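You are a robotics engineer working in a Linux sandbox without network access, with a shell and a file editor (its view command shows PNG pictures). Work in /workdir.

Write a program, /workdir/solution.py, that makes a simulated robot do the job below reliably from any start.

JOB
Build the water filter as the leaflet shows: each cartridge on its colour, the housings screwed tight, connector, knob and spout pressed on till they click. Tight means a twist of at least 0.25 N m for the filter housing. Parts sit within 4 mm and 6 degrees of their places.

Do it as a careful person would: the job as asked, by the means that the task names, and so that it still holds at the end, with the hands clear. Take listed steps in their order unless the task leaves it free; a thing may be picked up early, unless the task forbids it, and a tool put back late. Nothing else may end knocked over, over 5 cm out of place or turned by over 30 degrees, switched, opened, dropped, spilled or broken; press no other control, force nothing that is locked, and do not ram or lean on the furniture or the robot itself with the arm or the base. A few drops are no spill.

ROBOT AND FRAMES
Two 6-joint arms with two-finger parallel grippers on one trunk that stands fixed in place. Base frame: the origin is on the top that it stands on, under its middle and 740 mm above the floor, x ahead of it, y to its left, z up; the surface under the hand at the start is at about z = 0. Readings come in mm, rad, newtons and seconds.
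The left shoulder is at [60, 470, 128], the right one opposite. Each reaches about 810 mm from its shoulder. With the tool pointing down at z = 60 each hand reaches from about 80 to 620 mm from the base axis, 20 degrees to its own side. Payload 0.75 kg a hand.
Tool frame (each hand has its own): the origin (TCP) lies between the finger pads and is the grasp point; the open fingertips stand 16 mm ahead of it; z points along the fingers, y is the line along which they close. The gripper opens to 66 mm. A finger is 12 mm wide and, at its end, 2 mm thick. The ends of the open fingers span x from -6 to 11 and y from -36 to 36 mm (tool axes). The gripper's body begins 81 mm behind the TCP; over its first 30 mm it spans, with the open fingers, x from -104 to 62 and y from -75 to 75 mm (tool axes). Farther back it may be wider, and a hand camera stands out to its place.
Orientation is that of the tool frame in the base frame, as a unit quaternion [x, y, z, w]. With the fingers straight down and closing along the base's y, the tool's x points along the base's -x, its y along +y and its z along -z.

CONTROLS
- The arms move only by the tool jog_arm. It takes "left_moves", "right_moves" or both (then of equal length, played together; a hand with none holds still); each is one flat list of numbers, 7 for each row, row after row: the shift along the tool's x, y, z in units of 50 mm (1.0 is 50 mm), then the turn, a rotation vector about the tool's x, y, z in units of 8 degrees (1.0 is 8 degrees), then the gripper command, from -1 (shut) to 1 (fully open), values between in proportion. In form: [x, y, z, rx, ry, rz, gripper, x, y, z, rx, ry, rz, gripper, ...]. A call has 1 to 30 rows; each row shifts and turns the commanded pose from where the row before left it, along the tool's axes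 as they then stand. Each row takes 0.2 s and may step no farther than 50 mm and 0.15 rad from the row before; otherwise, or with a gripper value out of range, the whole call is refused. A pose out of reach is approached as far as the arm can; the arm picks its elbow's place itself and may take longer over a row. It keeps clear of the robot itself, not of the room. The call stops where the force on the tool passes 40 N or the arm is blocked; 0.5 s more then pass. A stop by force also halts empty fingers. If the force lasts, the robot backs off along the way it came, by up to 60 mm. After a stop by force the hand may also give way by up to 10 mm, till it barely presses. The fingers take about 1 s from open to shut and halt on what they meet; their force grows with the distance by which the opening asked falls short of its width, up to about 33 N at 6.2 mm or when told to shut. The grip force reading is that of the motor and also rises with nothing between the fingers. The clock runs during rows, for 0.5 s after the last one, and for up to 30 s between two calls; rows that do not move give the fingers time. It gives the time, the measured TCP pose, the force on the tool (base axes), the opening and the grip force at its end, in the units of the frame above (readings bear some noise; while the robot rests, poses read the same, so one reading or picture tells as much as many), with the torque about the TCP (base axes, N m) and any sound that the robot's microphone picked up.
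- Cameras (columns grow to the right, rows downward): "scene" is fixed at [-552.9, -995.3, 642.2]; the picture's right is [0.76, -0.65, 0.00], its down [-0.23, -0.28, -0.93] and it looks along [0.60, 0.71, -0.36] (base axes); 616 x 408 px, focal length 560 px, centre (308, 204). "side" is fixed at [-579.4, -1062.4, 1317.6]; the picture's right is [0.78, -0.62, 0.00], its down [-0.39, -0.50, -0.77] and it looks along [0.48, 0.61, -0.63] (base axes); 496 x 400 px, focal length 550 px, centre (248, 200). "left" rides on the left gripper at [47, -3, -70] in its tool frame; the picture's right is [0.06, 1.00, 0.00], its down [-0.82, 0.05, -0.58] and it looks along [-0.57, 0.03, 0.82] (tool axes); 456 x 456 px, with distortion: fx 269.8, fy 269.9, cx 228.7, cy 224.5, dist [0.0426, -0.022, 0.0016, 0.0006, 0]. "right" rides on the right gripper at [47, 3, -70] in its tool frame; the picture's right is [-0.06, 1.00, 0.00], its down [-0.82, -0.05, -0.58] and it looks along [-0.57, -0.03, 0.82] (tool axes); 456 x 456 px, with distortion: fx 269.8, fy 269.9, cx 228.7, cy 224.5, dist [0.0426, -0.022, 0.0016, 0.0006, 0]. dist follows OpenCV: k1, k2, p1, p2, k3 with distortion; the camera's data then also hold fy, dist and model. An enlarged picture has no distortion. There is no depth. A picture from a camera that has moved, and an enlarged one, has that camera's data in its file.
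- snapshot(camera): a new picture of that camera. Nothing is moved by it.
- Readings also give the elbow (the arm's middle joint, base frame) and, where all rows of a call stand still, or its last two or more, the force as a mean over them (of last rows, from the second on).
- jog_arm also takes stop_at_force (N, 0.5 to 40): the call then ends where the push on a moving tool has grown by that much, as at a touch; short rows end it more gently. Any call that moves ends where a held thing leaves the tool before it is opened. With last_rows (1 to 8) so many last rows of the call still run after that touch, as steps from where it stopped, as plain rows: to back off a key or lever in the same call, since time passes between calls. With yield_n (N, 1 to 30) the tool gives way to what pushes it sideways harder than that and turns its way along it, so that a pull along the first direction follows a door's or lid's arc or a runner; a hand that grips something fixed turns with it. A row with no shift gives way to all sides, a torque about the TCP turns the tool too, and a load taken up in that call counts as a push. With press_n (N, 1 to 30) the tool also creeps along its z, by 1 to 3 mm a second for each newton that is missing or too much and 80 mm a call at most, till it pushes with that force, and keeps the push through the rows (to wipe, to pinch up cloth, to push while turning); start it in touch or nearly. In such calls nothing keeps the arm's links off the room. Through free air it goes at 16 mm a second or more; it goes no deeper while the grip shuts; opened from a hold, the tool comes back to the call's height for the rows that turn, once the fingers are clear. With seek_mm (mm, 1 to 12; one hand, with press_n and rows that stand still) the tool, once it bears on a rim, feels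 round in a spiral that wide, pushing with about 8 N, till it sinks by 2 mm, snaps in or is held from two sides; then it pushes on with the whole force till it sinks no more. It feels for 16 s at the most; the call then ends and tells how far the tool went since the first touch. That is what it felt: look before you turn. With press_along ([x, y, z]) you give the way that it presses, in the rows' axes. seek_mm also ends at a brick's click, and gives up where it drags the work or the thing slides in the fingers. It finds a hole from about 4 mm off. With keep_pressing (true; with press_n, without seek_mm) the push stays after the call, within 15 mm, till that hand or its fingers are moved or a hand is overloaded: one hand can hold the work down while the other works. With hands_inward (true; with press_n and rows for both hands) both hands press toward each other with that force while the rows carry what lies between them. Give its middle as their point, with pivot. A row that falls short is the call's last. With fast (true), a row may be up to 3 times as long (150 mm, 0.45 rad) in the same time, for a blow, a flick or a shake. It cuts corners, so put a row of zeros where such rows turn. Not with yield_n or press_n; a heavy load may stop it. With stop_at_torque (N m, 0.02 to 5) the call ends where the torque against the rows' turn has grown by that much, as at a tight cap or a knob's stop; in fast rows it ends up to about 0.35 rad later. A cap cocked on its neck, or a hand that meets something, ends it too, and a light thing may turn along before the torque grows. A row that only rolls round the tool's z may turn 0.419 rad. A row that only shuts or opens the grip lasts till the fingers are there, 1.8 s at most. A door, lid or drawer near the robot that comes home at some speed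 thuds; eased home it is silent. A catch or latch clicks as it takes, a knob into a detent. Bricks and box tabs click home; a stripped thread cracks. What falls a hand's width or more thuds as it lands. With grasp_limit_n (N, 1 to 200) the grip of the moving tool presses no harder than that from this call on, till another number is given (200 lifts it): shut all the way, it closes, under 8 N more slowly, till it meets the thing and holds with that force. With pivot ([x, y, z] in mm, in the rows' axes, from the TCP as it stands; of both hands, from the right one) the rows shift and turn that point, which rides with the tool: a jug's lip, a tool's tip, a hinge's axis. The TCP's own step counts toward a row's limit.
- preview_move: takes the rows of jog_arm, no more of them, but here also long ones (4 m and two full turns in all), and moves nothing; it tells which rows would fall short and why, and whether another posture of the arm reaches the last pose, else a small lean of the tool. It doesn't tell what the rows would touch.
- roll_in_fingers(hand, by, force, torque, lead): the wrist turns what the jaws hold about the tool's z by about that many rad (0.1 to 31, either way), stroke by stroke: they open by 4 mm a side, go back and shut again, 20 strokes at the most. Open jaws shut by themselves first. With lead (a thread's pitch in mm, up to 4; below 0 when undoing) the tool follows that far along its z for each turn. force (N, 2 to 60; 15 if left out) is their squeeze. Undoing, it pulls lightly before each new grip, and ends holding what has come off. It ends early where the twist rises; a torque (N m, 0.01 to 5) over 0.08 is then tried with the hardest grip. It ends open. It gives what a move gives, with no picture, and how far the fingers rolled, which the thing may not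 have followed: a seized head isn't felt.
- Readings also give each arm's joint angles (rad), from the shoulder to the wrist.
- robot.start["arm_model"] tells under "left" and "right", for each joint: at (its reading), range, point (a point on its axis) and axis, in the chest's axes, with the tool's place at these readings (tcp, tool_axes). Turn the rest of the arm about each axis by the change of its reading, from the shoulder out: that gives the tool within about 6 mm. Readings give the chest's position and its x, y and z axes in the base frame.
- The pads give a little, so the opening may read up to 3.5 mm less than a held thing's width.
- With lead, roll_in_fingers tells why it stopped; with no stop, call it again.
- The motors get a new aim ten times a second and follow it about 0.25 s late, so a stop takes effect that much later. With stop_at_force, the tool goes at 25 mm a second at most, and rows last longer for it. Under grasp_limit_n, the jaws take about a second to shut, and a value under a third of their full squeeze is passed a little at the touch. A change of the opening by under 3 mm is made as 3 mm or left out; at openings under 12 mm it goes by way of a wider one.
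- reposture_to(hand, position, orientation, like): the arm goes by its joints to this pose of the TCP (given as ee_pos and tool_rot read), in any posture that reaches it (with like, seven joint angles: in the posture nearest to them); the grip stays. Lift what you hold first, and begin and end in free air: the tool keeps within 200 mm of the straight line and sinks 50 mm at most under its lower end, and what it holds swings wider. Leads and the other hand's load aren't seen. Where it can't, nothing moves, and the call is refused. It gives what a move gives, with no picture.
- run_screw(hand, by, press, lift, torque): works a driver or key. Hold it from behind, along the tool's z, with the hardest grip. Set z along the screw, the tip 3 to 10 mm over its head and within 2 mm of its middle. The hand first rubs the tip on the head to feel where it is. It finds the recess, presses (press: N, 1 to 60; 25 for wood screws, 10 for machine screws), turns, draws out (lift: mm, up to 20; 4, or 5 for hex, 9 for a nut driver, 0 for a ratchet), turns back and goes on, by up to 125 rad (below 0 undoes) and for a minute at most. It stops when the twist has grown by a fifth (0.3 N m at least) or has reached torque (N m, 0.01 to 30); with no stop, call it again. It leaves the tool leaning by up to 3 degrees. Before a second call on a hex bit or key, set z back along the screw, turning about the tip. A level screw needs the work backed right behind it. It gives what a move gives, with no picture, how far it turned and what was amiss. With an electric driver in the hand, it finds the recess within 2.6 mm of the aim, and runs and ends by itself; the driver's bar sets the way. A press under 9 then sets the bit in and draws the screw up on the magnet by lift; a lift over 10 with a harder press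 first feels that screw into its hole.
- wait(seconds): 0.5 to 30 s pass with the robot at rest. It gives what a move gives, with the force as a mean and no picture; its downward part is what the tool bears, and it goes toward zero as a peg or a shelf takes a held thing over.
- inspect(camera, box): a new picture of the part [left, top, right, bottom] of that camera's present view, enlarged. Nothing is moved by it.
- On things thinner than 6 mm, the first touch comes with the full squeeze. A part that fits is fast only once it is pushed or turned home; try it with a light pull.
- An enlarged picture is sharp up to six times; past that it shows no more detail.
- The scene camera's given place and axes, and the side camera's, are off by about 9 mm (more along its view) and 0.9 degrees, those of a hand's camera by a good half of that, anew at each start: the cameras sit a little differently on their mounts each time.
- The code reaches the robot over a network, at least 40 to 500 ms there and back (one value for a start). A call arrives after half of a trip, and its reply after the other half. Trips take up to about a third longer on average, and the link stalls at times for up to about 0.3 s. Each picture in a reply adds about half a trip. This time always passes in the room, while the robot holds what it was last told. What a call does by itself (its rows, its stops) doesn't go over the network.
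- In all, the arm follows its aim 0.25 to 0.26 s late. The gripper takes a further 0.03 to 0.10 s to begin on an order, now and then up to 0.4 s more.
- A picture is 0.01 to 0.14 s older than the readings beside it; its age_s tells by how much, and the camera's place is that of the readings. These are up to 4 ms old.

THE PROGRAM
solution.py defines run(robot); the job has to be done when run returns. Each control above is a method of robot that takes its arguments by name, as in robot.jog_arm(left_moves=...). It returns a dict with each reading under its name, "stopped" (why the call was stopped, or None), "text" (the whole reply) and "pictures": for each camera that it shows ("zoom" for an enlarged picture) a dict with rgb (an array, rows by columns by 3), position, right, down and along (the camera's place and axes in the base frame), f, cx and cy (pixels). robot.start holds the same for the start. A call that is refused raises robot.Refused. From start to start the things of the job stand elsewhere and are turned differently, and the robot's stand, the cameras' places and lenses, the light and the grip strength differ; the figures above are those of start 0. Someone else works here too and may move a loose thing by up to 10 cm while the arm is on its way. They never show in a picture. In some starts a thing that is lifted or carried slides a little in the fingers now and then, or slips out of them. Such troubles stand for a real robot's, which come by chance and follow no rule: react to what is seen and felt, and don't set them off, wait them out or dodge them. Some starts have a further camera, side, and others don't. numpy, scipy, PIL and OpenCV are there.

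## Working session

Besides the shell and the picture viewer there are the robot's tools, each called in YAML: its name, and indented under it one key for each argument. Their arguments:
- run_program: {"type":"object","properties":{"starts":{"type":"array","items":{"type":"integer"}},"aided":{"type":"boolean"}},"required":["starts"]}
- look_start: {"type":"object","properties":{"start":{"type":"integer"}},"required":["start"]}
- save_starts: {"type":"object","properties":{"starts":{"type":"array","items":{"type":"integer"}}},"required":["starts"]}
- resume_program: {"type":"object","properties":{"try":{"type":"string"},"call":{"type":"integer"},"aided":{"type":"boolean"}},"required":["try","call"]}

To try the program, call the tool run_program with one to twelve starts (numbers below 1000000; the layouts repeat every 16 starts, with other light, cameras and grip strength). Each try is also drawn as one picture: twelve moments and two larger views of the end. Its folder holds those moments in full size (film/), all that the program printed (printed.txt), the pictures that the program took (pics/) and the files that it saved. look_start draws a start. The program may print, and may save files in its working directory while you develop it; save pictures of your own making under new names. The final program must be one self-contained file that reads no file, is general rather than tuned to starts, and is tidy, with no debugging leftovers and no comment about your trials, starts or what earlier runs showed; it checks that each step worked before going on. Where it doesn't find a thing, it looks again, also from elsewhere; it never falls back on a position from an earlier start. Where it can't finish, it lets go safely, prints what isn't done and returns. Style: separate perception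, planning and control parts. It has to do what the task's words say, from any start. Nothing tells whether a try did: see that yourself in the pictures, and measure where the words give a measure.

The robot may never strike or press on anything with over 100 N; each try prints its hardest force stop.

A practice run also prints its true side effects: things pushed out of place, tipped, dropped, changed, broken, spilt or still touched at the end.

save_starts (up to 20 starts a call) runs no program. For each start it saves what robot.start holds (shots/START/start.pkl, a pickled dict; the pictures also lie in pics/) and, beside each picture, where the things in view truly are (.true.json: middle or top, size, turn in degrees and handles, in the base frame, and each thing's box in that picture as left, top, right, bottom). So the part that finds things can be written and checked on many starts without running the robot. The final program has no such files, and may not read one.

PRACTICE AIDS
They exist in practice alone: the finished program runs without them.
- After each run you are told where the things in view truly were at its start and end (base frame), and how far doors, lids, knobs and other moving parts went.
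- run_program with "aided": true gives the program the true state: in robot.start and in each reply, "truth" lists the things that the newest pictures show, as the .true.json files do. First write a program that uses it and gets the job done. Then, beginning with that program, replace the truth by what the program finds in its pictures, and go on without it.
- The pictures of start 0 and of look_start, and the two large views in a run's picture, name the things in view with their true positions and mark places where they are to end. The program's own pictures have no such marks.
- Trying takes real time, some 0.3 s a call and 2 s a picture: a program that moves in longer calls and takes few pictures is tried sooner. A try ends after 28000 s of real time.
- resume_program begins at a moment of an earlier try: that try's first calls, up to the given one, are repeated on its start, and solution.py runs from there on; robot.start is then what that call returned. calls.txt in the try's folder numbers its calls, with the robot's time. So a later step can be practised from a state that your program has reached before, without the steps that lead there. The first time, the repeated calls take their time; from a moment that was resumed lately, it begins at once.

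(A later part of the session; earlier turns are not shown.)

```bash
cd /workdir; cat src/a_geometry.py src/d_fitting.py
```

```text
"""Builds the water filter: rings, cartridges, housings, knob, connector and spout.

Lengths are in mm, angles in rad, poses are 4 x 4 matrices in the base frame.
The file has five parts: geometry, models, perception, planning and control.
"""
import functools
import itertools
from dataclasses import dataclass, field, replace

import cv2
import numpy as np
from scipy.optimize import least_squares
from scipy.spatial.transform import Rotation

# ======================================================================
# Geometry
# ======================================================================

UP = np.array([0.0, 0.0, 1.0])
DEG = np.pi / 180


class Trouble(Exception):
    """A step did not work out; it may be tried anew."""


def unit(v):
    return v / np.maximum(np.linalg.norm(v, axis=-1, keepdims=True), 1e-12)


def turn(vector):
    return Rotation.from_rotvec(vector).as_matrix()


def turn_vector(matrix):
    return Rotation.from_matrix(matrix).as_rotvec()


def about(axis, angle):
    """Poses that turn by the angles about the x (0), y (1) or z (2) axis."""
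    angle = np.asarray(angle, float)
    out = np.broadcast_to(np.eye(4), angle.shape + (4, 4)).copy()
    i, j = (axis + 1) % 3, (axis + 2) % 3
    out[..., i, i] = out[..., j, j] = np.cos(angle)
    out[..., j, i] = np.sin(angle)
    out[..., i, j] = -np.sin(angle)
    return out


def pose(rotation, position):
    out = np.eye(4)
    out[:3, :3], out[:3, 3] = rotation, position
    return out


def shift(x=0.0, y=0.0, z=0.0):
    return pose(np.eye(3), (x, y, z))


def flat(x, y, yaw, z=0.0):
    return shift(x, y, z) @ about(2, yaw)


def inverse(poses):
    return np.linalg.inv(poses)


def carry(poses, points):
    """The points, given in the frames of the poses, in the outer frame."""
    moved = np.asarray(points, float) @ np.swapaxes(poses[..., :3, :3], -1, -2)
    return moved + (poses[..., None, :3, 3] if np.ndim(points) > 1 else poses[..., :3, 3])


def heading(frame):
    return np.arctan2(frame[1, 0], frame[0, 0])


def wrap(angle):
    return (angle + np.pi) % (2 * np.pi) - np.pi


def angle_between(a, b):
    return np.arccos(np.clip(np.sum(a * b, axis=-1), -1, 1))


def swing(a, b):
    """The smallest rotation that takes the direction a to the direction b."""
    return turn(unit(np.cross(a, b)) * angle_between(a, b))


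def difference(a, b):
    """Shift and turn, in outer axes, that lead from pose b to pose a."""
    return np.r_[a[:3, 3] - b[:3, 3], turn_vector(a[:3, :3] @ b[:3, :3].T)]


def nudged(frame, step):
    return pose(turn(step[3:]) @ frame[:3, :3], frame[:3, 3] + step[:3])


def circle(radius, z, count=12, start=0.0, end=2 * np.pi):
    a = start + (end - start) * (np.arange(count) + 0.5) / count
    return np.c_[radius * np.cos(a), radius * np.sin(a), np.full(count, z)]


def lattice(xs, ys, zs):
    return np.array(list(itertools.product(*map(np.atleast_1d, (xs, ys, zs)))), float)


@dataclass(frozen=True, eq=False)
class Solid:
    """A box, or a cylinder along z with an optional bore."""
    frame: np.ndarray
    half: np.ndarray
    colour: tuple
    radius: float = 1e4
    bore: float = 0.0
    rims: bool = True

    @property
    def is_round(self):
        return self.radius < 1e3


def tube(radius, low, high, colour, bore=0.0, at=(0, 0), rims=True):
    half = np.array([radius, radius, (high - low) / 2])
    return Solid(shift(*at, (low + high) / 2), half, colour, radius, bore, rims)


def block(low, high, colour):
    low, high = np.array(low, float), np.array(high, float)
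    return Solid(shift(*(low + high) / 2), (high - low) / 2, colour)


def rod(radius, a, b, colour):
    a, b = np.array(a, float), np.array(b, float)
    half = np.array([radius, radius, np.linalg.norm(b - a) / 2])
    return Solid(pose(swing(UP, unit(b - a)), (a + b) / 2), half, colour, radius, rims=False)


def placed(solids, frame):
    return [replace(s, frame=frame @ s.frame) for s in solids]


def cast(solids, rays):
    """Distance to, and number of, the first solid along rays from the origin (-1: none)."""
    frames = np.array([s.frame for s in solids])
    half = np.array([s.half for s in solids])[:, None]
    radii = np.array([[s.radius, s.bore] for s in solids])
    o = -np.einsum("mj,mjk->mk", frames[:, :3, 3], frames[:, :3, :3])[:, None]
    d = rays @ frames[:, :3, :3]
    d = np.where(np.abs(d) < 1e-9, 1e-9, d)
    middle, width = -o / d, half / np.abs(d)
    enter, leave = (middle - width).max(2), (middle + width).min(2)
    slope = d[..., 0] ** 2 + d[..., 1] ** 2
    nearest = -(o[..., 0] * d[..., 0] + o[..., 1] * d[..., 1]) / slope
    miss = (o[..., 0] ** 2 + o[..., 1] ** 2) / slope - nearest ** 2
    outer = np.sqrt(np.maximum(radii[:, :1] ** 2 / slope - miss, 0))
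    inner = np.sqrt(np.maximum(radii[:, 1:] ** 2 / slope - miss, 0))
    enter, leave = np.maximum(enter, nearest - outer), np.minimum(leave, nearest + outer)
    enter = np.where((np.abs(enter - nearest) < inner) & (radii[:, 1:] > 0), nearest + inner, enter)
    enter = np.where((enter < leave) & (enter > 0), enter, np.inf)
    first = enter.argmin(0)
    distance = enter[first, np.arange(len(rays))]
    return distance, np.where(np.isfinite(distance), first, -1)


def distance_to(solids, points, limit=60.0):
    """Signed distance from the points to the nearest solid, cut off at the limit."""
    flat_points = points.reshape(-1, 3)
    best = np.full(len(flat_points), limit)
    if not len(flat_points):
        return best.reshape(points.shape[:-1])
    low, high = flat_points.min(0), flat_points.max(0)
    for s in solids:
        centre = s.frame[:3, 3]
        reach = np.abs(s.frame[:3, :3]) @ s.half + limit
        if np.any(centre + reach < low) or np.any(centre - reach > high):
            continue
        local = (flat_points - centre) @ s.frame[:3, :3]
        over = np.abs(local) - s.half
        if s.is_round:
            radial = np.hypot(local[:, 0], local[:, 1])
            over[:, 0] = np.maximum(radial - s.radius, s.bore - radial if s.bore else -1e3)
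            over[:, 1] = -1e3
        outside = np.maximum(over, 0)
        deepest = np.maximum(np.maximum(over[:, 0], over[:, 1]), over[:, 2])
        best = np.minimum(best, np.sqrt(np.einsum("ij,ij->i", outside, outside)) + np.minimum(deepest, 0))
    return best.reshape(points.shape[:-1])


# ======================================================================
# Perception: fitting shapes to the edges in pictures
# ======================================================================


def picture_pose(picture):
    u, _, vt = np.linalg.svd(np.c_[picture["right"], picture["down"], picture["along"]])
    return pose(u @ vt, picture["position"])


class View:
    """A picture of a hand camera, with the readings at which it was taken."""

    def __init__(self, picture, linkage, joints, opening):
        self.linkage, self.joints, self.opening = linkage, joints, opening
        self.focal = np.array([picture["f"], picture.get("fy", picture["f"])])
        self.centre = np.array([picture["cx"], picture["cy"]]) - 0.5
        self.lens = np.array(picture.get("dist", np.zeros(5)))
        self.rgb = np.asarray(picture["rgb"], np.uint8)
        self.size = np.array(self.rgb.shape[1::-1])
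        self.image = cv2.GaussianBlur(self.rgb.astype(np.float32), (0, 0), 0.7)
        self.locate()

    def locate(self):
        """Place the camera, and mask the fingers, by the arm's present calibration."""
        self.tool = self.linkage.true_tool(self.joints)
        self.pose = self.tool @ self.linkage.camera_mount()
        self.from_world = inverse(self.pose)
        fingers = np.zeros(self.rgb.shape[:2], np.uint8)
        for side, k in itertools.product((1, -1), range(len(FINGER_SECTIONS) - 1)):
            corners = carry(self.tool, finger_corners(self.opening, side, FINGER_SECTIONS[k:k + 2]))
            cv2.fillConvexPoly(fingers, cv2.convexHull(self.project(corners).round().astype(np.int32)), 1)
        rim = self.focal[0] * (0.012 if self.linkage.calibrated else 0.09)
        self.clear = cv2.distanceTransform(1 - fingers, cv2.DIST_L2, 3) > rim

    def pixels(self, points):
        """Pixels of points given in the camera's frame."""
        x = points[..., :2] / np.maximum(points[..., 2:], 1.0)
        k1, k2, p1, p2, _ = self.lens
        near = np.clip(x, -1, 1)
        r2, xy = (near ** 2).sum(-1, keepdims=True), near[..., :1] * near[..., 1:]
        x = x * (1 + k1 * r2 + k2 * r2 ** 2) + 2 * xy * [p1, p2] + (r2 + 2 * near ** 2) * [p2, p1]
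        return np.clip(x * self.focal + self.centre, -2e4, 2e4)

    def project(self, points):
        return self.pixels(carry(self.from_world, points))

    def shows(self, pixels, border=2):
        inside = ((pixels >= border) & (pixels <= self.size - 1 - border)).all(-1)
        at = np.clip(pixels.round().astype(int), 0, self.size - 1)
        return inside & self.clear[at[..., 1], at[..., 0]]

    def meets_table(self, rays):
        ways = rays @ self.pose[:3, :3].T
        x = self.pose[0, 3] + ways[:, 0] * self.pose[2, 3] / np.maximum(-ways[:, 2], 1e-6)
        return (ways[:, 2] < -0.1) & (x > -70) & (x < 730)

    def sample(self, pixels, image=None):
        image = self.image if image is None else image
        at = pixels.astype(np.float32)
        return cv2.remap(image, at[..., 0], at[..., 1], cv2.INTER_LINEAR, borderMode=cv2.BORDER_REPLICATE)


def outline(solid, step):
    """Points and tangents along the edges of a solid that is given in the camera's frame."""
    eye, half = -solid.frame[:3, 3] @ solid.frame[:3, :3], solid.half
    points, tangents = [np.zeros((0, 3))], [np.zeros((0, 3))]

    def add_line(a, b):
        n = max(1, int(np.linalg.norm(b - a) / step))
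        points.append(a + (b - a) * (np.arange(n)[:, None] + 0.5) / n)
        tangents.append(np.tile(unit(b - a), (n, 1)))

    if not solid.is_round:
        for axis, i, j in itertools.product(range(3), (1, -1), (1, -1)):
            add_line(half * np.roll([-1, i, j], axis), half * np.roll([1, i, j], axis))
    else:
        for radius, z in itertools.product((solid.radius, solid.bore), (-half[2], half[2])):
            if radius and solid.rims:
                points.append(circle(radius, z, max(8, int(2 * np.pi * radius / step))))
                tangents.append(points[-1][:, [1, 0, 2]] * [-1, 1, 0] / radius)
        away = np.hypot(eye[0], eye[1])
        for side in (1, -1) if away > solid.radius else ():
            a = np.arctan2(eye[1], eye[0]) + side * np.arccos(solid.radius / away)
            foot = solid.radius * np.array([np.cos(a), np.sin(a), 0])
            add_line(foot - half[2] * UP, foot + half[2] * UP)
    return carry(solid.frame, np.vstack(points)), np.vstack(tangents) @ solid.frame[:3, :3].T


@dataclass
class Edges:
    """Edge points that a view should show, with the change of colour along their outward normals."""
    points: np.ndarray
    pixels: np.ndarray
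    normals: np.ndarray
    contrast: np.ndarray
    shiny: np.ndarray


def in_front_of(others, rays):
    """Those of the solids (camera frame) that any of the rays may meet."""
    if not others:
        return []
    centres = np.array([s.frame[:3, 3] for s in others])
    sizes = np.array([np.linalg.norm(s.half) for s in others])
    along = np.maximum(centres @ rays.T, 0).max(1)
    return [s for s, met in zip(others, (centres ** 2).sum(1) - along ** 2 < (sizes + 3) ** 2) if met]


def telling_colour(a, b):
    """The mix of channels that tells the colours a from b, even with one of them in shadow."""
    brighter = np.log(np.linalg.norm(a, axis=1, keepdims=True) / np.linalg.norm(b, axis=1, keepdims=True))
    return unit(a) - unit(b) + unit(unit(a) + unit(b)) * (brighter - np.clip(brighter, -0.3, 0.3))


def expected_edges(view, solids, others, most=260):
    """The visible edges of the solids (base frame) among the others; None if there are too few."""
    solids, others = placed(solids, view.from_world), placed(others, view.from_world)
    span = 2 * max(np.linalg.norm(s.half) for s in solids)
    spacing = [max(min(5 * np.linalg.norm(s.frame[:3, 3]) / view.focal[0], span / 16), span / 120) for s in solids]
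    outlines = [outline(s, step) for s, step in zip(solids, spacing)]
    points, tangents = map(np.vstack, zip(*outlines))
    owner = np.repeat(np.arange(len(solids)), [len(p) for p, _ in outlines])
    keep = np.flatnonzero((points[:, 2] > 20) & view.shows(view.pixels(points), 3))
    if len(keep) < 12:
        return None
    keep = keep[::1 + len(keep) // (4 * most)]
    points, tangents, owner = points[keep], tangents[keep], owner[keep]
    depth = np.linalg.norm(points, axis=1)
    across = unit(np.cross(points, tangents)) * depth[:, None] / 1500
    scene = solids + in_front_of(others, unit(points))
    rays = unit(np.vstack([points + across, points - across]))
    hit, which = cast(scene, rays)
    which[(which < 0) & ~view.meets_table(rays)] = -2
    hit, which = hit.reshape(2, -1), which.reshape(2, -1)
    colours = np.array([s.colour for s in scene] + [ANY_COLOUR, TABLE], float)
    contrast = telling_colour(*colours[which])
    alike = np.linalg.norm(contrast, axis=1) < 0.08
    stands_out = np.abs(np.minimum(hit[0], 1e4) - np.minimum(hit[1], 1e4)) > 8
    own = which == owner
    keep = np.where(own, np.abs(hit - depth) < 5, hit > depth - 0.6).all(0)
    keep &= (own[0] != own[1]) & (stands_out | ~alike)
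    if keep.sum() < 10:
        return None
    contrast[alike] = np.nan
    outward = np.where(own[0], -1, 1)[:, None]
    points, tangents, across, contrast = (a[keep] for a in (points, tangents, outward * across, outward * contrast))
    pixels = view.pixels(points)
    normals = unit(view.pixels(points + 0.1 * tangents) - pixels)[:, ::-1] * [-1, 1]
    normals *= np.sign(((view.pixels(points + across) - pixels) * normals).sum(1))[:, None]
    return Edges(points, pixels, normals, unit(contrast), np.isnan(colours[owner[keep], :1]))


def match_edges(view, edges, reach):
    """For each expected edge point: how many pixels off the picture has it, and how clearly."""
    offsets = np.linspace(-1, 1, 33) * (reach + 1)
    lines = edges.pixels[:, None] + offsets[:, None] * edges.normals[:, None]
    ahead, behind = (view.sample(lines + side * edges.normals[:, None]) for side in (1, -1))
    change = ahead - behind
    unsigned = np.isnan(edges.contrast[:, :1])
    strength = np.where(unsigned, np.linalg.norm(change, axis=2),
                        np.einsum("nkc,nc->nk", change, np.nan_to_num(edges.contrast)))
    peak = view.shows(lines)
    peak[:, 1:-1] &= (strength[:, 1:-1] >= strength[:, :-2]) & (strength[:, 1:-1] > strength[:, 2:])
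    clarity = peak * np.clip((strength / ((ahead + behind).mean(2) / 2 + 30) - 0.04) / 0.14, 0, 1)
    # Highlights on chrome are stronger than its outline, so there the outermost clear edge counts.
    farther_out = np.maximum.accumulate(clarity[:, :1:-1], 1)[:, ::-1]
    merit = np.where(edges.shiny, clarity[:, 1:-1] * (1 - 0.8 * farther_out),
                     np.sqrt(np.maximum(peak * strength, 0))[:, 1:-1]) * np.exp(-0.5 * (offsets[1:-1] / reach) ** 2)
    i, j = np.arange(len(merit)), merit.argmax(1) + 1
    a, b, c = strength[i, j - 1], strength[i, j], strength[i, j + 1]
    fraction = 0.5 * np.clip((a - c) / np.minimum(a - 2 * b + c, -1e-6), -1, 1)
    return offsets[j] + fraction * (offsets[1] - offsets[0]), clarity[i, j]


def edge_slopes(view, edges, centre):
    """Pixels that the edges move for a shift of the shape and a turn about the centre (base axes)."""
    moved = view.pixels(edges.points[:, None] + 0.01 * view.from_world[:3, :3].T) - edges.pixels[:, None]
    slopes = np.einsum("nkc,nc->nk", moved, edges.normals) / 0.01
    return np.c_[slopes, np.cross(carry(view.pose, edges.points) - centre, slopes)]


@dataclass
class Fit:
    pose: np.ndarray
    score: float = 0.0
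    count: int = 0
    information: np.ndarray = field(default_factory=lambda: np.zeros((6, 6)))
    likeness: float = 0.0

    @property
    def merit(self):
        return self.score * max(self.likeness, 0.0)


def slack(shift_mm, turn_deg, axes=np.eye(3), pivot=(0, 0, 0)):
    """Information matrix of a guess that may be off by so much along and about the axes.

    The turns are about the pivot, which is given from the guess's origin.
    """
    spread = np.r_[np.broadcast_to(shift_mm, 3), np.broadcast_to(turn_deg, 3) * DEG]
    at_pivot = np.eye(6)
    at_pivot[:3, 3:] = np.cross(np.eye(3), pivot).T
    local = np.kron(np.eye(2), axes.T) @ at_pivot / spread[:, None]
    return local.T @ local


def fit_shape(views, solids, guess, prior, others=(), reaches=(7, 4, 2, 1.5)):
    """Move the shape from the guess till its edges lie on those of the views.

    The reaches, in pixels of an unenlarged picture, say how far to search in each round.
    """
    result = Fit(guess)
    for reach in reaches:
        found = []
        for view in views:
            edges = expected_edges(view, placed(solids, result.pose), others)
            if edges is not None:
                scale = max(1.0, view.focal[0] / 350)
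                off, clarity = match_edges(view, edges, reach * scale)
                found.append(np.c_[edge_slopes(view, edges, result.pose[:3, 3]) / scale, off / scale, clarity])
        if not found:
            return Fit(guess)
        found = np.vstack(found)
        slopes, off, clarity = found[:, :6], found[:, 6], found[:, 7]
        pull, step = prior @ difference(guess, result.pose), np.zeros(6)
        for width in reach / np.array([1, 1.5, 2, 3]):
            weights = clarity / (1 + ((off - slopes @ step) / width) ** 2) ** 2
            weights *= min(1.0, 150 * len(views) / len(off)) / max(1.0, width) ** 2
            information = (slopes.T * weights) @ slopes
            step = np.linalg.solve(information + prior, (slopes.T * weights) @ off + pull)
        score = np.mean(clarity * (np.abs(off - slopes @ step) < 1))
        result = Fit(nudged(result.pose, step), score, len(off), information)
    return result
```

```bash
cd /workdir; cat src/e_calibration.py src/f_finding.py; ls runs | tail -5; cat dev/replay.py; cat dev/t16.py
```

```text
# ======================================================================
# Perception: calibrating the arms on the filter base
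# ======================================================================


class Calibration:
    """Finds the errors of both arms, and the base's place, from how the base appears to the hands."""

    def __init__(self, linkages):
        self.linkages = list(linkages)
        self.sightings = {linkage: [] for linkage in self.linkages}
        self.base = None

    def begin(self, views):
        """Find the base in the view that shows it best, and then in the others."""
        sightings = []
        for view in views:
            fit = spot_base(view)
            sightings.append((fit.merit * min(fit.count / 140, 1), view, fit))
            if sightings[-1][0] > 0.55:
                break
        merit, best_view, fit = max(sightings, key=lambda sighting: sighting[0])
        if merit < 0.3:
            raise Trouble("the base isn't to be seen")
        self.base = fit.pose
        self.add(best_view, fit)
        for view in views:
            if view is not best_view:
                self.use(view)

    def use(self, view):
        """Improve the calibration by the view, if that shows the base clearly."""
        view.locate()
        if view.shows(view.project(carry(self.base, SLAB_TOP * UP))):
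            fit = spot_base(view, self.base)
            if fit.score > 0.6 and fit.likeness > 0.35 and fit.count > 80:
                self.add(view, fit)

    def add(self, view, fit):
        into_camera = np.kron(np.eye(2), view.from_world[:3, :3])
        covariance = np.linalg.inv(into_camera @ fit.information @ into_camera.T + slack(50, 20))
        covariance += np.linalg.inv(slack(0.2, 0.06))
        weights = np.linalg.cholesky(np.linalg.inv(covariance)).T
        self.sightings[view.linkage].append((view.joints, view.from_world @ fit.pose, weights))
        self.solve()

    def misfits(self, linkage, base):
        joints, seen, weights = map(np.array, zip(*self.sightings[linkage]))
        predicted = inverse(linkage.true_tool(joints) @ linkage.camera_mount()) @ base
        turns = turn_vector(predicted[:, :3, :3] @ seen[:, :3, :3].transpose(0, 2, 1))
        return np.einsum("nij,nj->ni", weights, np.c_[predicted[:, :3, 3] - seen[:, :3, 3], turns])

    def solve(self):
        arms = [linkage for linkage in self.linkages if self.sightings[linkage]]

        def residuals(x):
            self.base = flat(x[0], x[1], x[2] * DEG)
            out = [x[3:]]
            for linkage, errors in zip(arms, x[3:].reshape(len(arms), -1)):
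                linkage.errors = linkage.EXPECTED + errors * linkage.SPREAD
                misfit = self.misfits(linkage, self.base)
                out.append((misfit / (1 + (misfit ** 2).sum(1, keepdims=True) / 20) ** 0.4).ravel())
            return np.concatenate(out)

        start = [self.base[:2, 3], [heading(self.base) / DEG]] + [(k.errors - k.EXPECTED) / k.SPREAD for k in arms]
        residuals(least_squares(residuals, np.concatenate(start), ftol=1e-3, max_nfev=12).x)


# ======================================================================
# Perception: finding things
# ======================================================================

CELL = 3.0
WHOLE_TABLE = np.array([[-30, -660], [690, 690]])


def colour_features(rgb):
    """Brightness and two colour differences, such that light and colour cast only add to them."""
    r, g, b = np.moveaxis(np.log(np.asarray(rgb, np.float32) + 25), -1, 0)
    return np.stack([(r + g + b) / 3, 0.9 * (r - g), 0.7 * (b - (r + g) / 2)], -1)


def covered(view, solids):
    """Mask of the pixels that the solids take up."""
    mask = np.zeros(view.rgb.shape[:2], np.uint8)
    for s in solids:
        if s.is_round:
            corners = np.vstack([circle(s.radius + 1, z) for z in (-s.half[2], s.half[2])])
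        else:
            corners = lattice(*(np.linspace(-h, h, 5) for h in s.half + 1))
        points = carry(view.from_world @ s.frame, corners)
        points = points[points[:, 2] > 10]
        if len(points):
            cv2.fillConvexPoly(mask, cv2.convexHull(view.pixels(points).round().astype(np.int32)), 1)
    return mask


def overhead(views, level, region, known):
    """The plane at that height as the views show it, the bare table being zero."""
    xs, ys = (np.arange(low, high, CELL) for low, high in region.T)
    cells = np.stack([*np.meshgrid(xs, ys, indexing="ij"), np.full((len(xs), len(ys)), level)], -1)
    total, weight = np.zeros(cells.shape, np.float32), np.zeros(cells.shape[:2], np.float32)
    for view in views:
        pixels = view.project(cells)
        seen = view.shows(pixels)
        if seen.sum() > 50:
            seen &= view.sample(pixels, covered(view, known)) == 0
        if seen.sum() <= 50:
            continue
        features = colour_features(view.sample(pixels))
        share = seen * (300 / np.linalg.norm(cells - view.pose[:3, 3], axis=-1)) ** 4
        total += share[..., None] * (features - np.median(features[seen], 0))
        weight += share
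    return cells, total / np.maximum(weight, 1e-6)[..., None]


def solid_features(solids, which):
    colours = np.array([s.colour for s in solids] + [TABLE], float)
    return colour_features(np.nan_to_num(colours, nan=150)[which])


def template(kind, frame):
    """The thing seen from above, with a mask of it and a margin around it."""
    steps = np.arange(-int(kind.size / 2 / CELL) - 6, int(kind.size / 2 / CELL) + 7) * CELL
    rays = unit(lattice(steps, steps, -4000))
    lowered = shift(z=-4000) @ frame
    _, which = cast(placed(kind.shape, lowered), rays)
    inside = (cast(placed(kind.hull, lowered), rays)[1] >= 0).reshape(len(steps), -1)
    mask = cv2.distanceTransform((~inside).astype(np.uint8), cv2.DIST_L2, 3) < np.clip(kind.size / 4, 9, 18) / CELL
    features = solid_features(kind.shape, which).reshape(*mask.shape, 3)
    return cv2.GaussianBlur(features, (0, 0), 0.8), mask.astype(np.float32)


def resemblance(picture, features, mask, yaw):
    """Correlation of the picture with the turned template, at each cell; faint contrast counts less."""
    middle = (len(mask) - 1) / 2
    turning = cv2.getRotationMatrix2D((middle, middle), yaw / DEG, 1)
    mask = cv2.warpAffine(mask, turning, mask.shape)
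    features = cv2.warpAffine(features, turning, mask.shape, borderMode=cv2.BORDER_REPLICATE)
    features -= np.einsum("ijc,ij->c", features, mask) / mask.sum()
    energy = np.einsum("ijc,ijc,ij", features, features, mask)

    def summed(image, kernel):
        return cv2.filter2D(image, -1, kernel, borderType=cv2.BORDER_CONSTANT)

    agreement = sum(summed(picture[..., c], features[..., c] * mask) for c in range(3))
    variance = summed((picture ** 2).sum(-1), mask) - (summed(picture, mask) ** 2).sum(-1) / mask.sum()
    return agreement / np.sqrt(energy * (np.maximum(variance, 0) + 0.25 * energy))


def guesses(kind, rest, views, region, known, count):
    """The poses in which the thing best matches the view from above."""
    margin = kind.size / 2 + 18
    cells, picture = overhead(views, rest.level, region + [[-margin], [margin]], known)
    features, mask = template(kind, rest.pose)
    yaws = np.arange(0, 360, 15 if kind.size < 130 else 7.5) * DEG if rest.has_heading else [0.0]
    scores = np.array([resemblance(picture, features, mask, yaw) for yaw in yaws])
    best = scores.max(0) * ((cells[..., :2] >= region[0]) & (cells[..., :2] <= region[1])).all(-1)
    found = []
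    while len(found) < count and best.max() > 0.25:
        i, j = np.unravel_index(best.argmax(), best.shape)
        found.append(flat(*cells[i, j, :2], yaws[scores[:, i, j].argmax()]))
        best[np.linalg.norm(cells - cells[i, j], axis=-1) < min(kind.size / 2, 45)] = 0
    turns = np.arange(0, 360, 180 if kind.size > 70 else 45) * DEG if rest.has_heading else [0.0]
    return [place @ about(2, angle) @ rest.pose for place in found for angle in turns]


def likeness(view, solids, others):
    """Correlation between the colours that the view shows on and around the solids, and those expected."""
    solids, others = placed(solids, view.from_world), placed(others, view.from_world)
    corners = np.vstack([carry(s.frame, lattice(*np.outer(s.half, [-1, 1]))) for s in solids])
    spots = np.clip(corners[:, :2] / np.maximum(corners[:, 2:], 10), -1, 1)
    low, high = spots.min(0), spots.max(0)
    rays = unit(lattice(*np.linspace(low - (high - low) / 6, high + (high - low) / 6, 36).T, 1))
    scene = solids + in_front_of(others, rays)
    _, which = cast(scene, rays)
    own = (which >= 0) & (which < len(solids))
    pixels = view.pixels(100 * rays)
    near = cv2.dilate(own.reshape(36, 36).astype(np.uint8), np.ones((9, 9))).ravel() > 0
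    use = near & view.shows(pixels)
    if (use & own).sum() < 12:
        return 0.0
    expected, seen = solid_features(scene, which[use]), colour_features(view.sample(pixels[use][None])[0])
    expected, seen = expected - expected.mean(0), seen - seen.mean(0)
    energy = (expected ** 2).sum() + 1e-6
    return (expected * seen).sum() / np.sqrt(energy * ((seen ** 2).sum() + 0.1 * energy))


def views_of(kind, frame, views, others, count=3):
    """The views that show the thing best: whole, large and not hidden."""
    points = carry(frame, surface_points(kind.hull))
    merits = []
    for view in views:
        local = carry(view.from_world, points)
        shown = view.shows(view.pixels(local)) & (local[:, 2] > 20)
        if others and shown.any():
            shown &= cast(placed(others, view.from_world), unit(local))[0] > np.linalg.norm(local, axis=1) - 15
        merits.append((shown.mean() > 0.25) * shown.mean() ** 2 * view.focal[0] / np.linalg.norm(local.mean(0)))
    return [views[k] for k in np.argsort(merits)[::-1][:count] if merits[k] > 0]


def surface_points(solids):
    """Points spread through the solids, a little under their surface."""
    def section(s):
        if s.is_round:
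            return np.vstack([circle((s.radius + s.bore) / 2, 0, 3) * bool(s.bore), circle(0.88 * s.radius, 0, 8)])
        return lattice(*np.outer(s.half[:2], [-0.85, 0, 0.85]), 0)

    return np.vstack([carry(s.frame, section(s) + z * s.half[2] * UP) for s in solids for z in (-0.9, 0, 0.9)])


def resting_slack(kind, frame, shift_mm):
    """How far a thing that rests on something may be from the pose."""
    upright_and_round = kind.is_round and abs(frame[2, 2]) > 0.9
    return slack((shift_mm, shift_mm, 1.5), (0.4, 0.4, 0.01 if upright_and_round else shift_mm * 1.5),
                 pivot=frame[:3, :3] @ kind.middle)


def judge(kind, views, guess, prior, others, reaches=(7, 4, 2, 1.5)):
    """Fit the thing from the guess, and rate the fit by its edges and its colours."""
    result = fit_shape(views, kind.shape, guess, prior, others, reaches)
    if result.count:
        result.likeness = np.mean([likeness(view, placed(kind.shape, result.pose), others) for view in views])
    return result


def candidates(kind, views, others, hiding, region, count):
    """Fits of the kind, in all its ways to rest, within the region."""
    fits = []
    for rest in kind.rests:
        for guess in guesses(kind, rest, views, region, hiding, count):
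            best_views = views_of(kind, guess, views, others)
            if best_views:
                fits.append(judge(kind, best_views, guess, resting_slack(kind, guess, 6), others))
    return fits


def spot_base(view, expected=None):
    """The best fit of the base in one view of an arm that may be well off its readings."""
    wide = (14, 10, 7, 4, 2, 1.5)
    fits = [Fit(expected)] if expected is None else [judge(BASE, [view], expected, slack(12, 3), FURNITURE, wide)]
    if fits[0].score < 0.68:
        region = WHOLE_TABLE if expected is None else expected[:2, 3] + [[-70], [70]]
        fits += [judge(BASE, [view], guess, slack(20, (5, 5, 8)), FURNITURE, wide)
                 for guess in guesses(BASE, BASE.rests[0], [view], region, FURNITURE, 2)
                 if expected is None or guess[:3, 0] @ expected[:3, 0] > 0.9]
    return max(fits, key=lambda fit: fit.merit * min(fit.count / 140, 1))
032_start3
033_start3
034_start3
035_start3
036_start3
exec(open('/workdir/dev/common.py').read())
def load_run(name):
    d=glob.glob(f'/workdir/runs/{name}*')[0]; D=pickle.load(open(d+'/views.pkl','rb')); K={}
    for side,(e,m) in D['arms'].items():
        K[side]=Linkage(side,m); K[side].errors=e; K[side].calibrated=True
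    return D['views'],K
def mkview(r,K):
    p=dict(r['pic']); p['rgb']=cv2.imdecode(p['rgb'],1); return View(p,K[r['side']],r['joints'],r['opening'])
def mkscene(st):
    S=Scene()
    for n,p in st['things']:
        if n==BASE.name: S.base.pose=p.copy(); S.things.append(S.base)
        else: S.things.append(Thing(KINDS[n],p.copy()))
    for k,(n,p) in enumerate(st['mounted']): S.mount(STEPS[k],p[2,3]) if isinstance(n,str) else S.mount(STEPS[n],p)
    S.fences=[Solid(f,h,BLACK) for f,h in st['fences']]
    return S
def mkload(l): return l and Load(KINDS[l[0]],Grip(l[1],l[2],0),l[3].copy())
def replay(r,K,verbose=True):
    v=mkview(r,K); im=v.rgb.copy(); im[~v.clear]=im[~v.clear]//2+np.uint8([0,0,50]); out=[]
    for name,st,a,b in r.get('uses',[]):
        S=mkscene(st)
        if name=='track': t=S.things[a]; ok=track(S,t,v,b); draw(v,t.kind.shape,t.pose,S.shapes(t),im=im)
        elif name=='seated':
            step=STEPS[a]; o=seated_pose(S,step,[v],b); ok=is_seated(o); draw(v,step.kind.shape,S.base.pose@step.pose(b)@(np.eye(4) if o is None else o),S.shapes(),im=im)
        else:
            l=mkload(a); held=placed(l.kind.shape,v.tool@l.pose) if l else []
            if name=='track_load': ok=track_load(S,v,l,b); draw(v,l.kind.shape,v.tool@l.pose,S.shapes(),im=im)
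            else:
                ok=track_base(S,v,l,b) if name=='track_base' else refind_base(S,v,l); draw(v,S.base.kind.shape,S.base.pose,S.shapes(S.base)+held,im=im)
        out.append((name,ok))
    if verbose: print(out)
    return im
if __name__=='__main__' and sys.argv[0].endswith('replay.py'):
    R,K=load_run(sys.argv[1]); ims=[]
    for n in map(int,sys.argv[2:]):
        im=cv2.resize(replay(R[n],K),(456,456)); cv2.putText(im,'#%d'%n,(4,18),0,.6,(255,255,0),2); ims.append(im)
    grid(ims,min(3,len(ims)) if len(ims)!=4 else 2)
exec(open('common.py').read()); from t_lay import ALL
for s in map(int,sys.argv[1:]):
    d=survey_dir(s)
    if not d: continue
    K,V,B=load_survey(d); S=load_scene(s); S.fence_off(); t=time.time(); out=[]; L=list(K.values())
    if s==10: S.things.append(Thing(HOUSING,flat(274,-211,100*DEG)@HOUSING.rests[0].pose))
    sp=S.of_kind(SPOUT)[0]; T=[x for x in ALL[s] if x['name']=='filter spout'][0]; sp.pose=flat(*sp.pose[:2,3],(T['yaw']-90)*DEG,4)@about(1,2.7*DEG)
    for i,step in enumerate(STEPS):
        kind=step.kind
        if i not in eval(os.environ.get('ST','range(12)')): S.things.remove(S.of_kind(kind)[0]); S.mount(step,step.home); continue
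        for k in range(3):
            try: tr=plan_step(L,S,step)
            except Trouble: out.append(kind.name.split()[-1][:3]+':NONE'); tr=Transfer(0,S.of_kind(kind)[0]); break
            out.append('%s:%s%.0f/%.1f'%(kind.name.split()[-1][:3],'LR'[L.index(tr.linkage)]+'f'*int(tr.grip.tool[2,0]>.01),np.degrees(np.arcsin(-tr.grip.tool[2,2])),tr.cost)+('' if tr.table_pose is None else '>(%.0f,%.0f,%.0f)'%(*tr.table_pose[:2,3],tr.table_pose[2,2])))
            if tr.table_pose is None: break
            tr.thing.pose=tr.table_pose
        S.things.remove(tr.thing); S.mount(step,step.home)
    print(s,'%.0fs'%(time.time()-t),' '.join(out),flush=True)
```

```bash
cd /workdir; cat dev/common.py; grep -v '^      ' runs/036_start3/trace.txt | cut -c1-220 | tail -60; grep roll runs/036_start3/trace.txt | cut -c1-150 | head -50
```

```text
import pickle,json,glob,time,os,sys
for f in sorted(glob.glob('/workdir/src/*.py')): exec(compile(open(f).read(),f,'exec'))
np.set_printoptions(precision=2,suppress=True,linewidth=200)
def grid(ims,n,name='/tmp/m.png'):
    ims=list(ims); ims+=[0*ims[0]]*(-len(ims)%n)
    cv2.imwrite(name,np.vstack([np.hstack(ims[i:i+n]) for i in range(0,len(ims),n)])[...,::-1])
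def draw(view,solids,M,others=(),scale=1,im=None,mask=False):
    if im is None:
        im=view.rgb.copy()
        if mask: im[~view.clear]=im[~view.clear]//2+np.uint8([0,0,90])
        im=cv2.resize(im,None,fx=scale,fy=scale,interpolation=cv2.INTER_CUBIC)
    E=expected_edges(view,placed(solids,M),list(others))
    if E is not None:
        s=max(1,view.focal[0]/350); off,w=match_edges(view,E,1.5*s)
        for u,r,c in zip(E.pixels,off/s,w):
            cv2.circle(im,tuple(np.int32(((u+.5)*scale-.5)*16)),12,(0,255,0) if abs(r)<1 and c>.3 else (255,0,255),-1,cv2.LINE_AA,4)
    return im
def loadpic(f):
    p=json.load(open(f[:-4]+'.json')); p['rgb']=cv2.imread(f)[...,::-1].copy(); return p
MOUNT={'left':pose(turn(np.array([-28.05,-26.47,83.67])*DEG),[47.3,-2.8,-70.4]),'right':pose(turn(np.array([-26.86,-28.56,90.25])*DEG),[47.3,2.85,-69.55])}
def load_survey(d):
    D=pickle.load(open(d+'/survey.pkl','rb')); K={}
    for side in SHOULDERS:
        K[side]=Linkage(side,D['mounts'][side]); K[side].errors=D['errors'][side]; K[side].calibrated=True
    return K,[View(p,K[side],j,o) for side,p,j,o in D['log']],D['base']
def survey_dir(s): return ([d for d in sorted(glob.glob(f'../runs/0*_start{s}')) if os.path.exists(d+'/survey.pkl')] or [None])[-1]
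KINDS={k.name:k for k in [BASE,RING,BOARD,HOLDER,HOUSING,CONNECTOR,KNOB,SPOUT,LEAFLET,*CARTRIDGES.values()]}
def load_scene(s):
    S=Scene()
    for n,p in pickle.load(open(f'/tmp/scene{s}.pkl','rb')): S.things.append(Thing(KINDS[n],p))
    S.base=S.things[0]; return S
def crop(v,im,p,r,scale):
    c=(v.project(p)*scale).astype(int); c=np.clip(c,0,im.shape[0]); im=cv2.copyMakeBorder(im,r,r,r,r,cv2.BORDER_CONSTANT); return im[c[1]:c[1]+2*r,c[0]:c[0]+2*r]
  seated #31 False 0.54 vs 0.26 [-0.1 -0.1 -4.5] [-0.5 -0.1  0. ] TRUE [295. -15.  90.] y-50 t0 z[39.0, 141.0]
   track_base #32 True 0.70/0.74/114 0.72/0.73/114 d[ 0.3  0.  -0.2] r[0. 0. 0.] at [296.3  48.5  28.6] TRUE [295.  50.  29.] y-90 t0 z[0.0, 58.0]
  seated #32 True 0.60 vs 0.61 [-0.9  0.4 -2.6] [-0.3 -0.5 -0. ] TRUE [295. -15.  90.] y-50 t0 z[39.0, 141.0]
STEP 9 call 925 t 1196 real 537
 plan flow knob at [460. -64.] R slope 90 cost 1.3 
  > pick 925
  > approach 925
   track #33 True 0.93/0.78/36 0.88/0.79/38 0.40/0.68/45 0.26/0.74/46 0.33/0.68/46 0.35/0.69/46 0.30/0.63/43 d[-1.1 -0.1 -1.2] r[-0.  0. -0.] at [458.7 -64.5   8.7] TRUE [457. -64.  11.] y-126 t0 z[0.0, 21.0]
   track #34 True 0.77/0.78/155 d[-0.2 -0.  -0.2] r[-0.1 -0.  -0. ] at [458.5 -64.5   8.5] TRUE [457. -64.  11.] y-126 t0 z[0.0, 21.0]
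  > insert 946
  > hover 946
   track_base #35 True 0.73/0.83/75 0.71/0.83/75 d[-0.4  0.1  0.3] r[-0.   0.   0.1] at [295.9  48.6  28.9] TRUE [295.  50.  29.] y-90 t0 z[0.0, 58.0]
   track_load #35 True 0.71/0.00/34 0.71/0.00/34 0.65/0.00/34 0.67/0.00/36 0.56/0.00/36 0.57/0.00/30 0.50/0.00/36 d[-0.2 -0.1 -0.3] r[ 0.  0. -0.] at [273.5 -86.8 126.5] TRUE [272. -86. 128.] y135 t1 z[117.0, 139.0]
   track_base #36 True 0.58/0.82/50 d[-0.3 -0.  -0.4] r[-0.1  0.   0. ] at [295.7  48.6  28.5] TRUE [295.  50.  29.] y-90 t0 z[0.0, 58.0]
   track_load #36 True 0.59/0.00/54 0.59/0.00/54 d[ 0.2 -0.1 -0.1] r[-0.   0.1  0. ] at [271.9 -86.6  72. ] TRUE [270. -86.  73.] y134 t0 z[63.0, 84.0]
  > enter 956
  HEARD snap call 972
  enter True left -0.6 push 13 call 972
  > release 972
   track_base #37 True 0.81/0.71/89 d[ 0.1  0.3 -0.1] r[0.1 0.1 0. ] at [295.9  48.9  28.4] TRUE [295.  50.  29.] y-90 t0 z[0.0, 58.0]
  seated #37 True 0.75 vs 0.27 [-0.1  0.  -1. ] [-0.   1.3 -0. ] TRUE [271. -85.  51.] y135 t0 z[40.0, 61.0]
STEP 10 call 981 t 1256 real 596
 plan hose connector at [211. -87.] L slope 40 cost 1.8 
  > pick 981
  > approach 981
  > recover 982
 plan hose connector at [211. -87.] L slope 40 cost 1.8 
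  > pick 983
  > approach 983
  > recover 983
 plan hose connector at [211. -87.] L slope 40 cost 1.8 
  > pick 984
  > approach 984
  > recover 984
 plan hose connector at [211. -87.] L slope 40 cost 1.8 
  > pick 985
  > approach 985
  > recover 985
 plan hose connector at [211. -87.] L slope 40 cost 1.8 
  > pick 986
  > approach 986
  > recover 986
 plan hose connector at [211. -87.] L slope 40 cost 1.8 
  > pick 987
  > approach 987
  > recover 987
 plan hose connector at [211. -87.] L slope 40 cost 1.8 
  > pick 988
  > approach 988
  > recover 988
call 989 _run
    job.do(STEPS[i])
    ~~~~~~^^^^^^^^^^
  File "solution.py", line 2168, in do
    self.persist(self.fit, step)
    ~~~~~~~~~~~~^^^^^^^^^^^^^^^^
  File "solution.py", line 1934, in persist
    raise Trouble(f"the {step.kind.name} didn't get into its place")
<run_path>.Trouble: the hose connector didn't get into its place

      567 roll to -2.80 pace 0.40 q6 -2.79 twist 0.00 f[-1.1  2.8 -0.1] at [296.9  68.9 136.6] w66.0
      569 roll to 0.00 pace 0.30 q6 -0.01 twist 0.05 f[-2.3  1.6  0.4] at [295.7  69.  135.6] w54.3
      571 roll to 2.80 pace 0.30 q6 2.79 twist 0.09 f[ 1.2 -3.1  0.7] at [296.4  68.5 134.1] w54.3
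      574 roll to -2.80 pace 0.40 q6 -2.80 twist 0.01 f[ 0.  -0.8  1. ] at [296.5  66.9 133.7] w66.0
      576 roll to 0.00 pace 0.30 q6 -0.01 twist 0.03 f[-4.5  7.3  0.5] at [295.7  69.9 132.1] w54.3
      578 roll to 2.80 pace 0.30 q6 2.79 twist 0.09 f[ 0.3 -3.   0.6] at [296.6  68.  131.2] w54.3
      581 roll to -2.80 pace 0.40 q6 -2.80 twist 0.03 f[ 1.5 -2.   1.5] at [296.   67.6 131. ] w66.0
      583 roll to 0.00 pace 0.30 q6 -0.01 twist 0.09 f[-2.3  2.   0.4] at [295.1  69.8 130. ] w54.9
      585 roll to 2.80 pace 0.30 q6 2.78 twist 0.11 f[-0.3 -0.4 -0.4] at [296.8  67.6 128.7] w54.6
      588 roll to -2.80 pace 0.40 q6 -2.80 twist 0.04 f[-1.3  2.5 -0.3] at [296.   68.5 126.8] w65.7
      590 roll to -1.40 pace 0.05 q6 -1.41 twist 0.09 f[ 0.1 -0.7  0.4] at [295.9  68.5 126.3] w55.2
      592 roll to 0.00 pace 0.05 q6 -0.57 twist -0.08 f[ 1.4 -1.7  1.7] at [296.   68.6 126.1] w55.2
      596 roll to 0.00 pace 0.40 q6 -0.00 twist -0.03 f[-2.4  4.4  0. ] at [295.2  69.6 121.5] w66.0
      618 roll to -2.80 pace 0.40 q6 -2.80 twist 0.05 f[ 2.5 -4.2  3.4] at [296.3  69.6 136.6] w66.0
      620 roll to 0.00 pace 0.30 q6 -2.62 twist -0.71 f[ 3.6 -4.6  1.2] at [296.   69.  136.3] w54.3
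      624 roll to 0.00 pace 0.40 q6 -0.01 twist -0.05 f[-0.4  1.7  1.1] at [295.4  70.  132.1] w66.0
      771 roll to -2.80 pace 0.40 q6 -2.80 twist 0.05 f[ 1.2 -1.1  1.7] at [297.  153.5 134.7] w65.7
      773 roll to 0.00 pace 0.30 q6 -0.01 twist 0.04 f[-2.4  3.8  0.8] at [294.7 154.5 133.2] w55.2
      775 roll to 2.80 pace 0.30 q6 2.79 twist 0.10 f[ 1.1 -4.3  1.5] at [296.1 152.9 132. ] w55.2
      778 roll to -2.80 pace 0.40 q6 -2.80 twist -0.02 f[ 0.6 -0.7  2.1] at [296.4 152.7 131.3] w66.0
      780 roll to 0.00 pace 0.30 q6 -0.01 twist 0.05 f[-4.6  6.7  0.9] at [294.7 154.7 130. ] w54.6
      782 roll to 2.80 pace 0.30 q6 2.79 twist 0.06 f[-2.   1.4  0.1] at [296.6 153.  129.3] w54.6
      785 roll to -2.80 pace 0.40 q6 -2.80 twist -0.01 f[ 1.  -1.8  1.8] at [296.6 152.6 128.7] w65.7
      787 roll to 0.00 pace 0.30 q6 -0.02 twist 0.10 f[-1.3 -0.1  2.4] at [294.7 154.8 127.5] w54.3
      789 roll to 2.80 pace 0.30 q6 2.79 twist 0.08 f[ 0.4 -4.3  0.1] at [296.7 152.8 126.2] w54.3
      792 roll to -2.80 pace 0.40 q6 -2.80 twist -0.05 f[-0.4  0.  -0.5] at [296.1 153.  125.4] w66.0
      794 roll to -1.40 pace 0.05 q6 -1.42 twist -0.00 f[-2.4  1.9  0.1] at [294.9 153.3 124.8] w54.3
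      796 roll to 0.00 pace 0.05 q6 -0.56 twist -0.16 f[-0.1 -0.4  0.4] at [295.3 153.9 124.4] w54.3
      800 roll to 0.00 pace 0.40 q6 -0.01 twist -0.00 f[-0.9  0.4  0.7] at [295.2 155.3 120.7] w66.0
      889 roll to -2.80 pace 0.40 q6 -2.79 twist 0.00 f[-3.3 -6.6 -1.5] at [295.6 -16.2 137.2] w66.0
      891 roll to 0.00 pace 0.30 q6 -0.02 twist 0.07 f[0.9 0.  2.4] at [296.1 -16.1 135.8] w55.2
      893 roll to 2.80 pace 0.30 q6 2.78 twist 0.02 f[2.9 1.7 5.2] at [296.3 -16.  134.8] w55.2
      896 roll to -2.80 pace 0.40 q6 -2.79 twist 0.02 f[-1.3 -3.2 -1.4] at [295.2 -14.8 133.3] w66.0
      898 roll to 0.00 pace 0.30 q6 -0.02 twist 0.03 f[0.9 1.7 1.7] at [296.  -16.1 132.3] w54.9
      900 roll to 2.80 pace 0.30 q6 2.79 twist 0.01 f[0.9 0.7 1.5] at [296. -16. 131.] w54.9
      903 roll to -2.80 pace 0.40 q6 -2.80 twist 0.01 f[2.2 3.3 1.2] at [295.3 -14.9 130.1] w66.0
      905 roll to 0.00 pace 0.30 q6 -0.02 twist 0.05 f[2.1 0.1 0.8] at [295.9 -16.8 129. ] w54.3
      907 roll to 2.80 pace 0.30 q6 2.78 twist 0.07 f[ 0.5 -0.9  0.2] at [296.1 -15.6 127.5] w54.3
      910 roll to -2.80 pace 0.40 q6 -2.80 twist -0.02 f[2.8 4.4 1.8] at [295.6 -15.1 125.5] w66.0
      912 roll to -1.40 pace 0.05 q6 -1.42 twist 0.06 f[-2.2 -4.7  0.4] at [296.7 -16.4 125.1] w54.3
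      914 roll to -0.00 pace 0.05 q6 -0.58 twist -0.18 f[1.  4.5 3.4] at [296.1 -16.3 124.6] w54.3
      918 roll to 0.00 pace 0.40 q6 -0.00 twist 0.03 f[-4.6 -8.6 -2.1] at [295.1 -18.3 117.2] w66.0
```

```bash
cd /workdir; ls runs/036_start3 | head -30; grep -n -i -E "STOPPED|HEARD" runs/036_start3/trace.txt | cut -c1-260; tail -15 runs/036_start3/printed.txt | cut -c1-400; sed -n '/^59[0-9]/p' runs/036_start3/calls.txt | cut -c1-250 | head
```

```text
calls.txt
ck06.pkl
ck07.pkl
ck08.pkl
ck09.pkl
ck10.pkl
film
film.png
pics
printed.txt
solution.py
trace.txt
views.pkl
100:  STOPPED jog_arm stopped in row 19 (left hand): the torque grew by the amount asked; the commanded pose is now the measured one call 592
125:  STOPPED jog_arm stopped in row 3 (left hand): the torque grew by the amount asked; the commanded pose is now the measured one call 620
285:  STOPPED jog_arm stopped in row 19 (left hand): the torque grew by the amount asked; the commanded pose is now the measured one call 796
393:  STOPPED jog_arm stopped in row 19 (right hand): the torque grew by the amount asked; the commanded pose is now the measured one call 914
456:  HEARD snap call 972
hose connector: there is no free way for the arm
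 plan hose connector at [211. -87.] L slope 40 cost 1.8 
hose connector: there is no free way for the arm
 plan hose connector at [211. -87.] L slope 40 cost 1.8 
hose connector: there is no free way for the arm
call 989 _run
    job.do(STEPS[i])
    ~~~~~~^^^^^^^^^^
  File "solution.py", line 2168, in do
    self.persist(self.fit, step)
    ~~~~~~~~~~~~^^^^^^^^^^^^^^^^
  File "solution.py", line 1934, in persist
    raise Trouble(f"the {step.kind.name} didn't get into its place")
<run_path>.Trouble: the hose connector didn't get into its place

590 730.4 s jog_arm
591 731.3 s jog_arm
592 735.9 s jog_arm
593 737.1 s jog_arm
594 738.0 s reposture_to
595 739.0 s jog_arm
596 740.1 s jog_arm
597 741.1 s jog_arm
598 742.0 s jog_arm
599 743.0 s jog_arm
```

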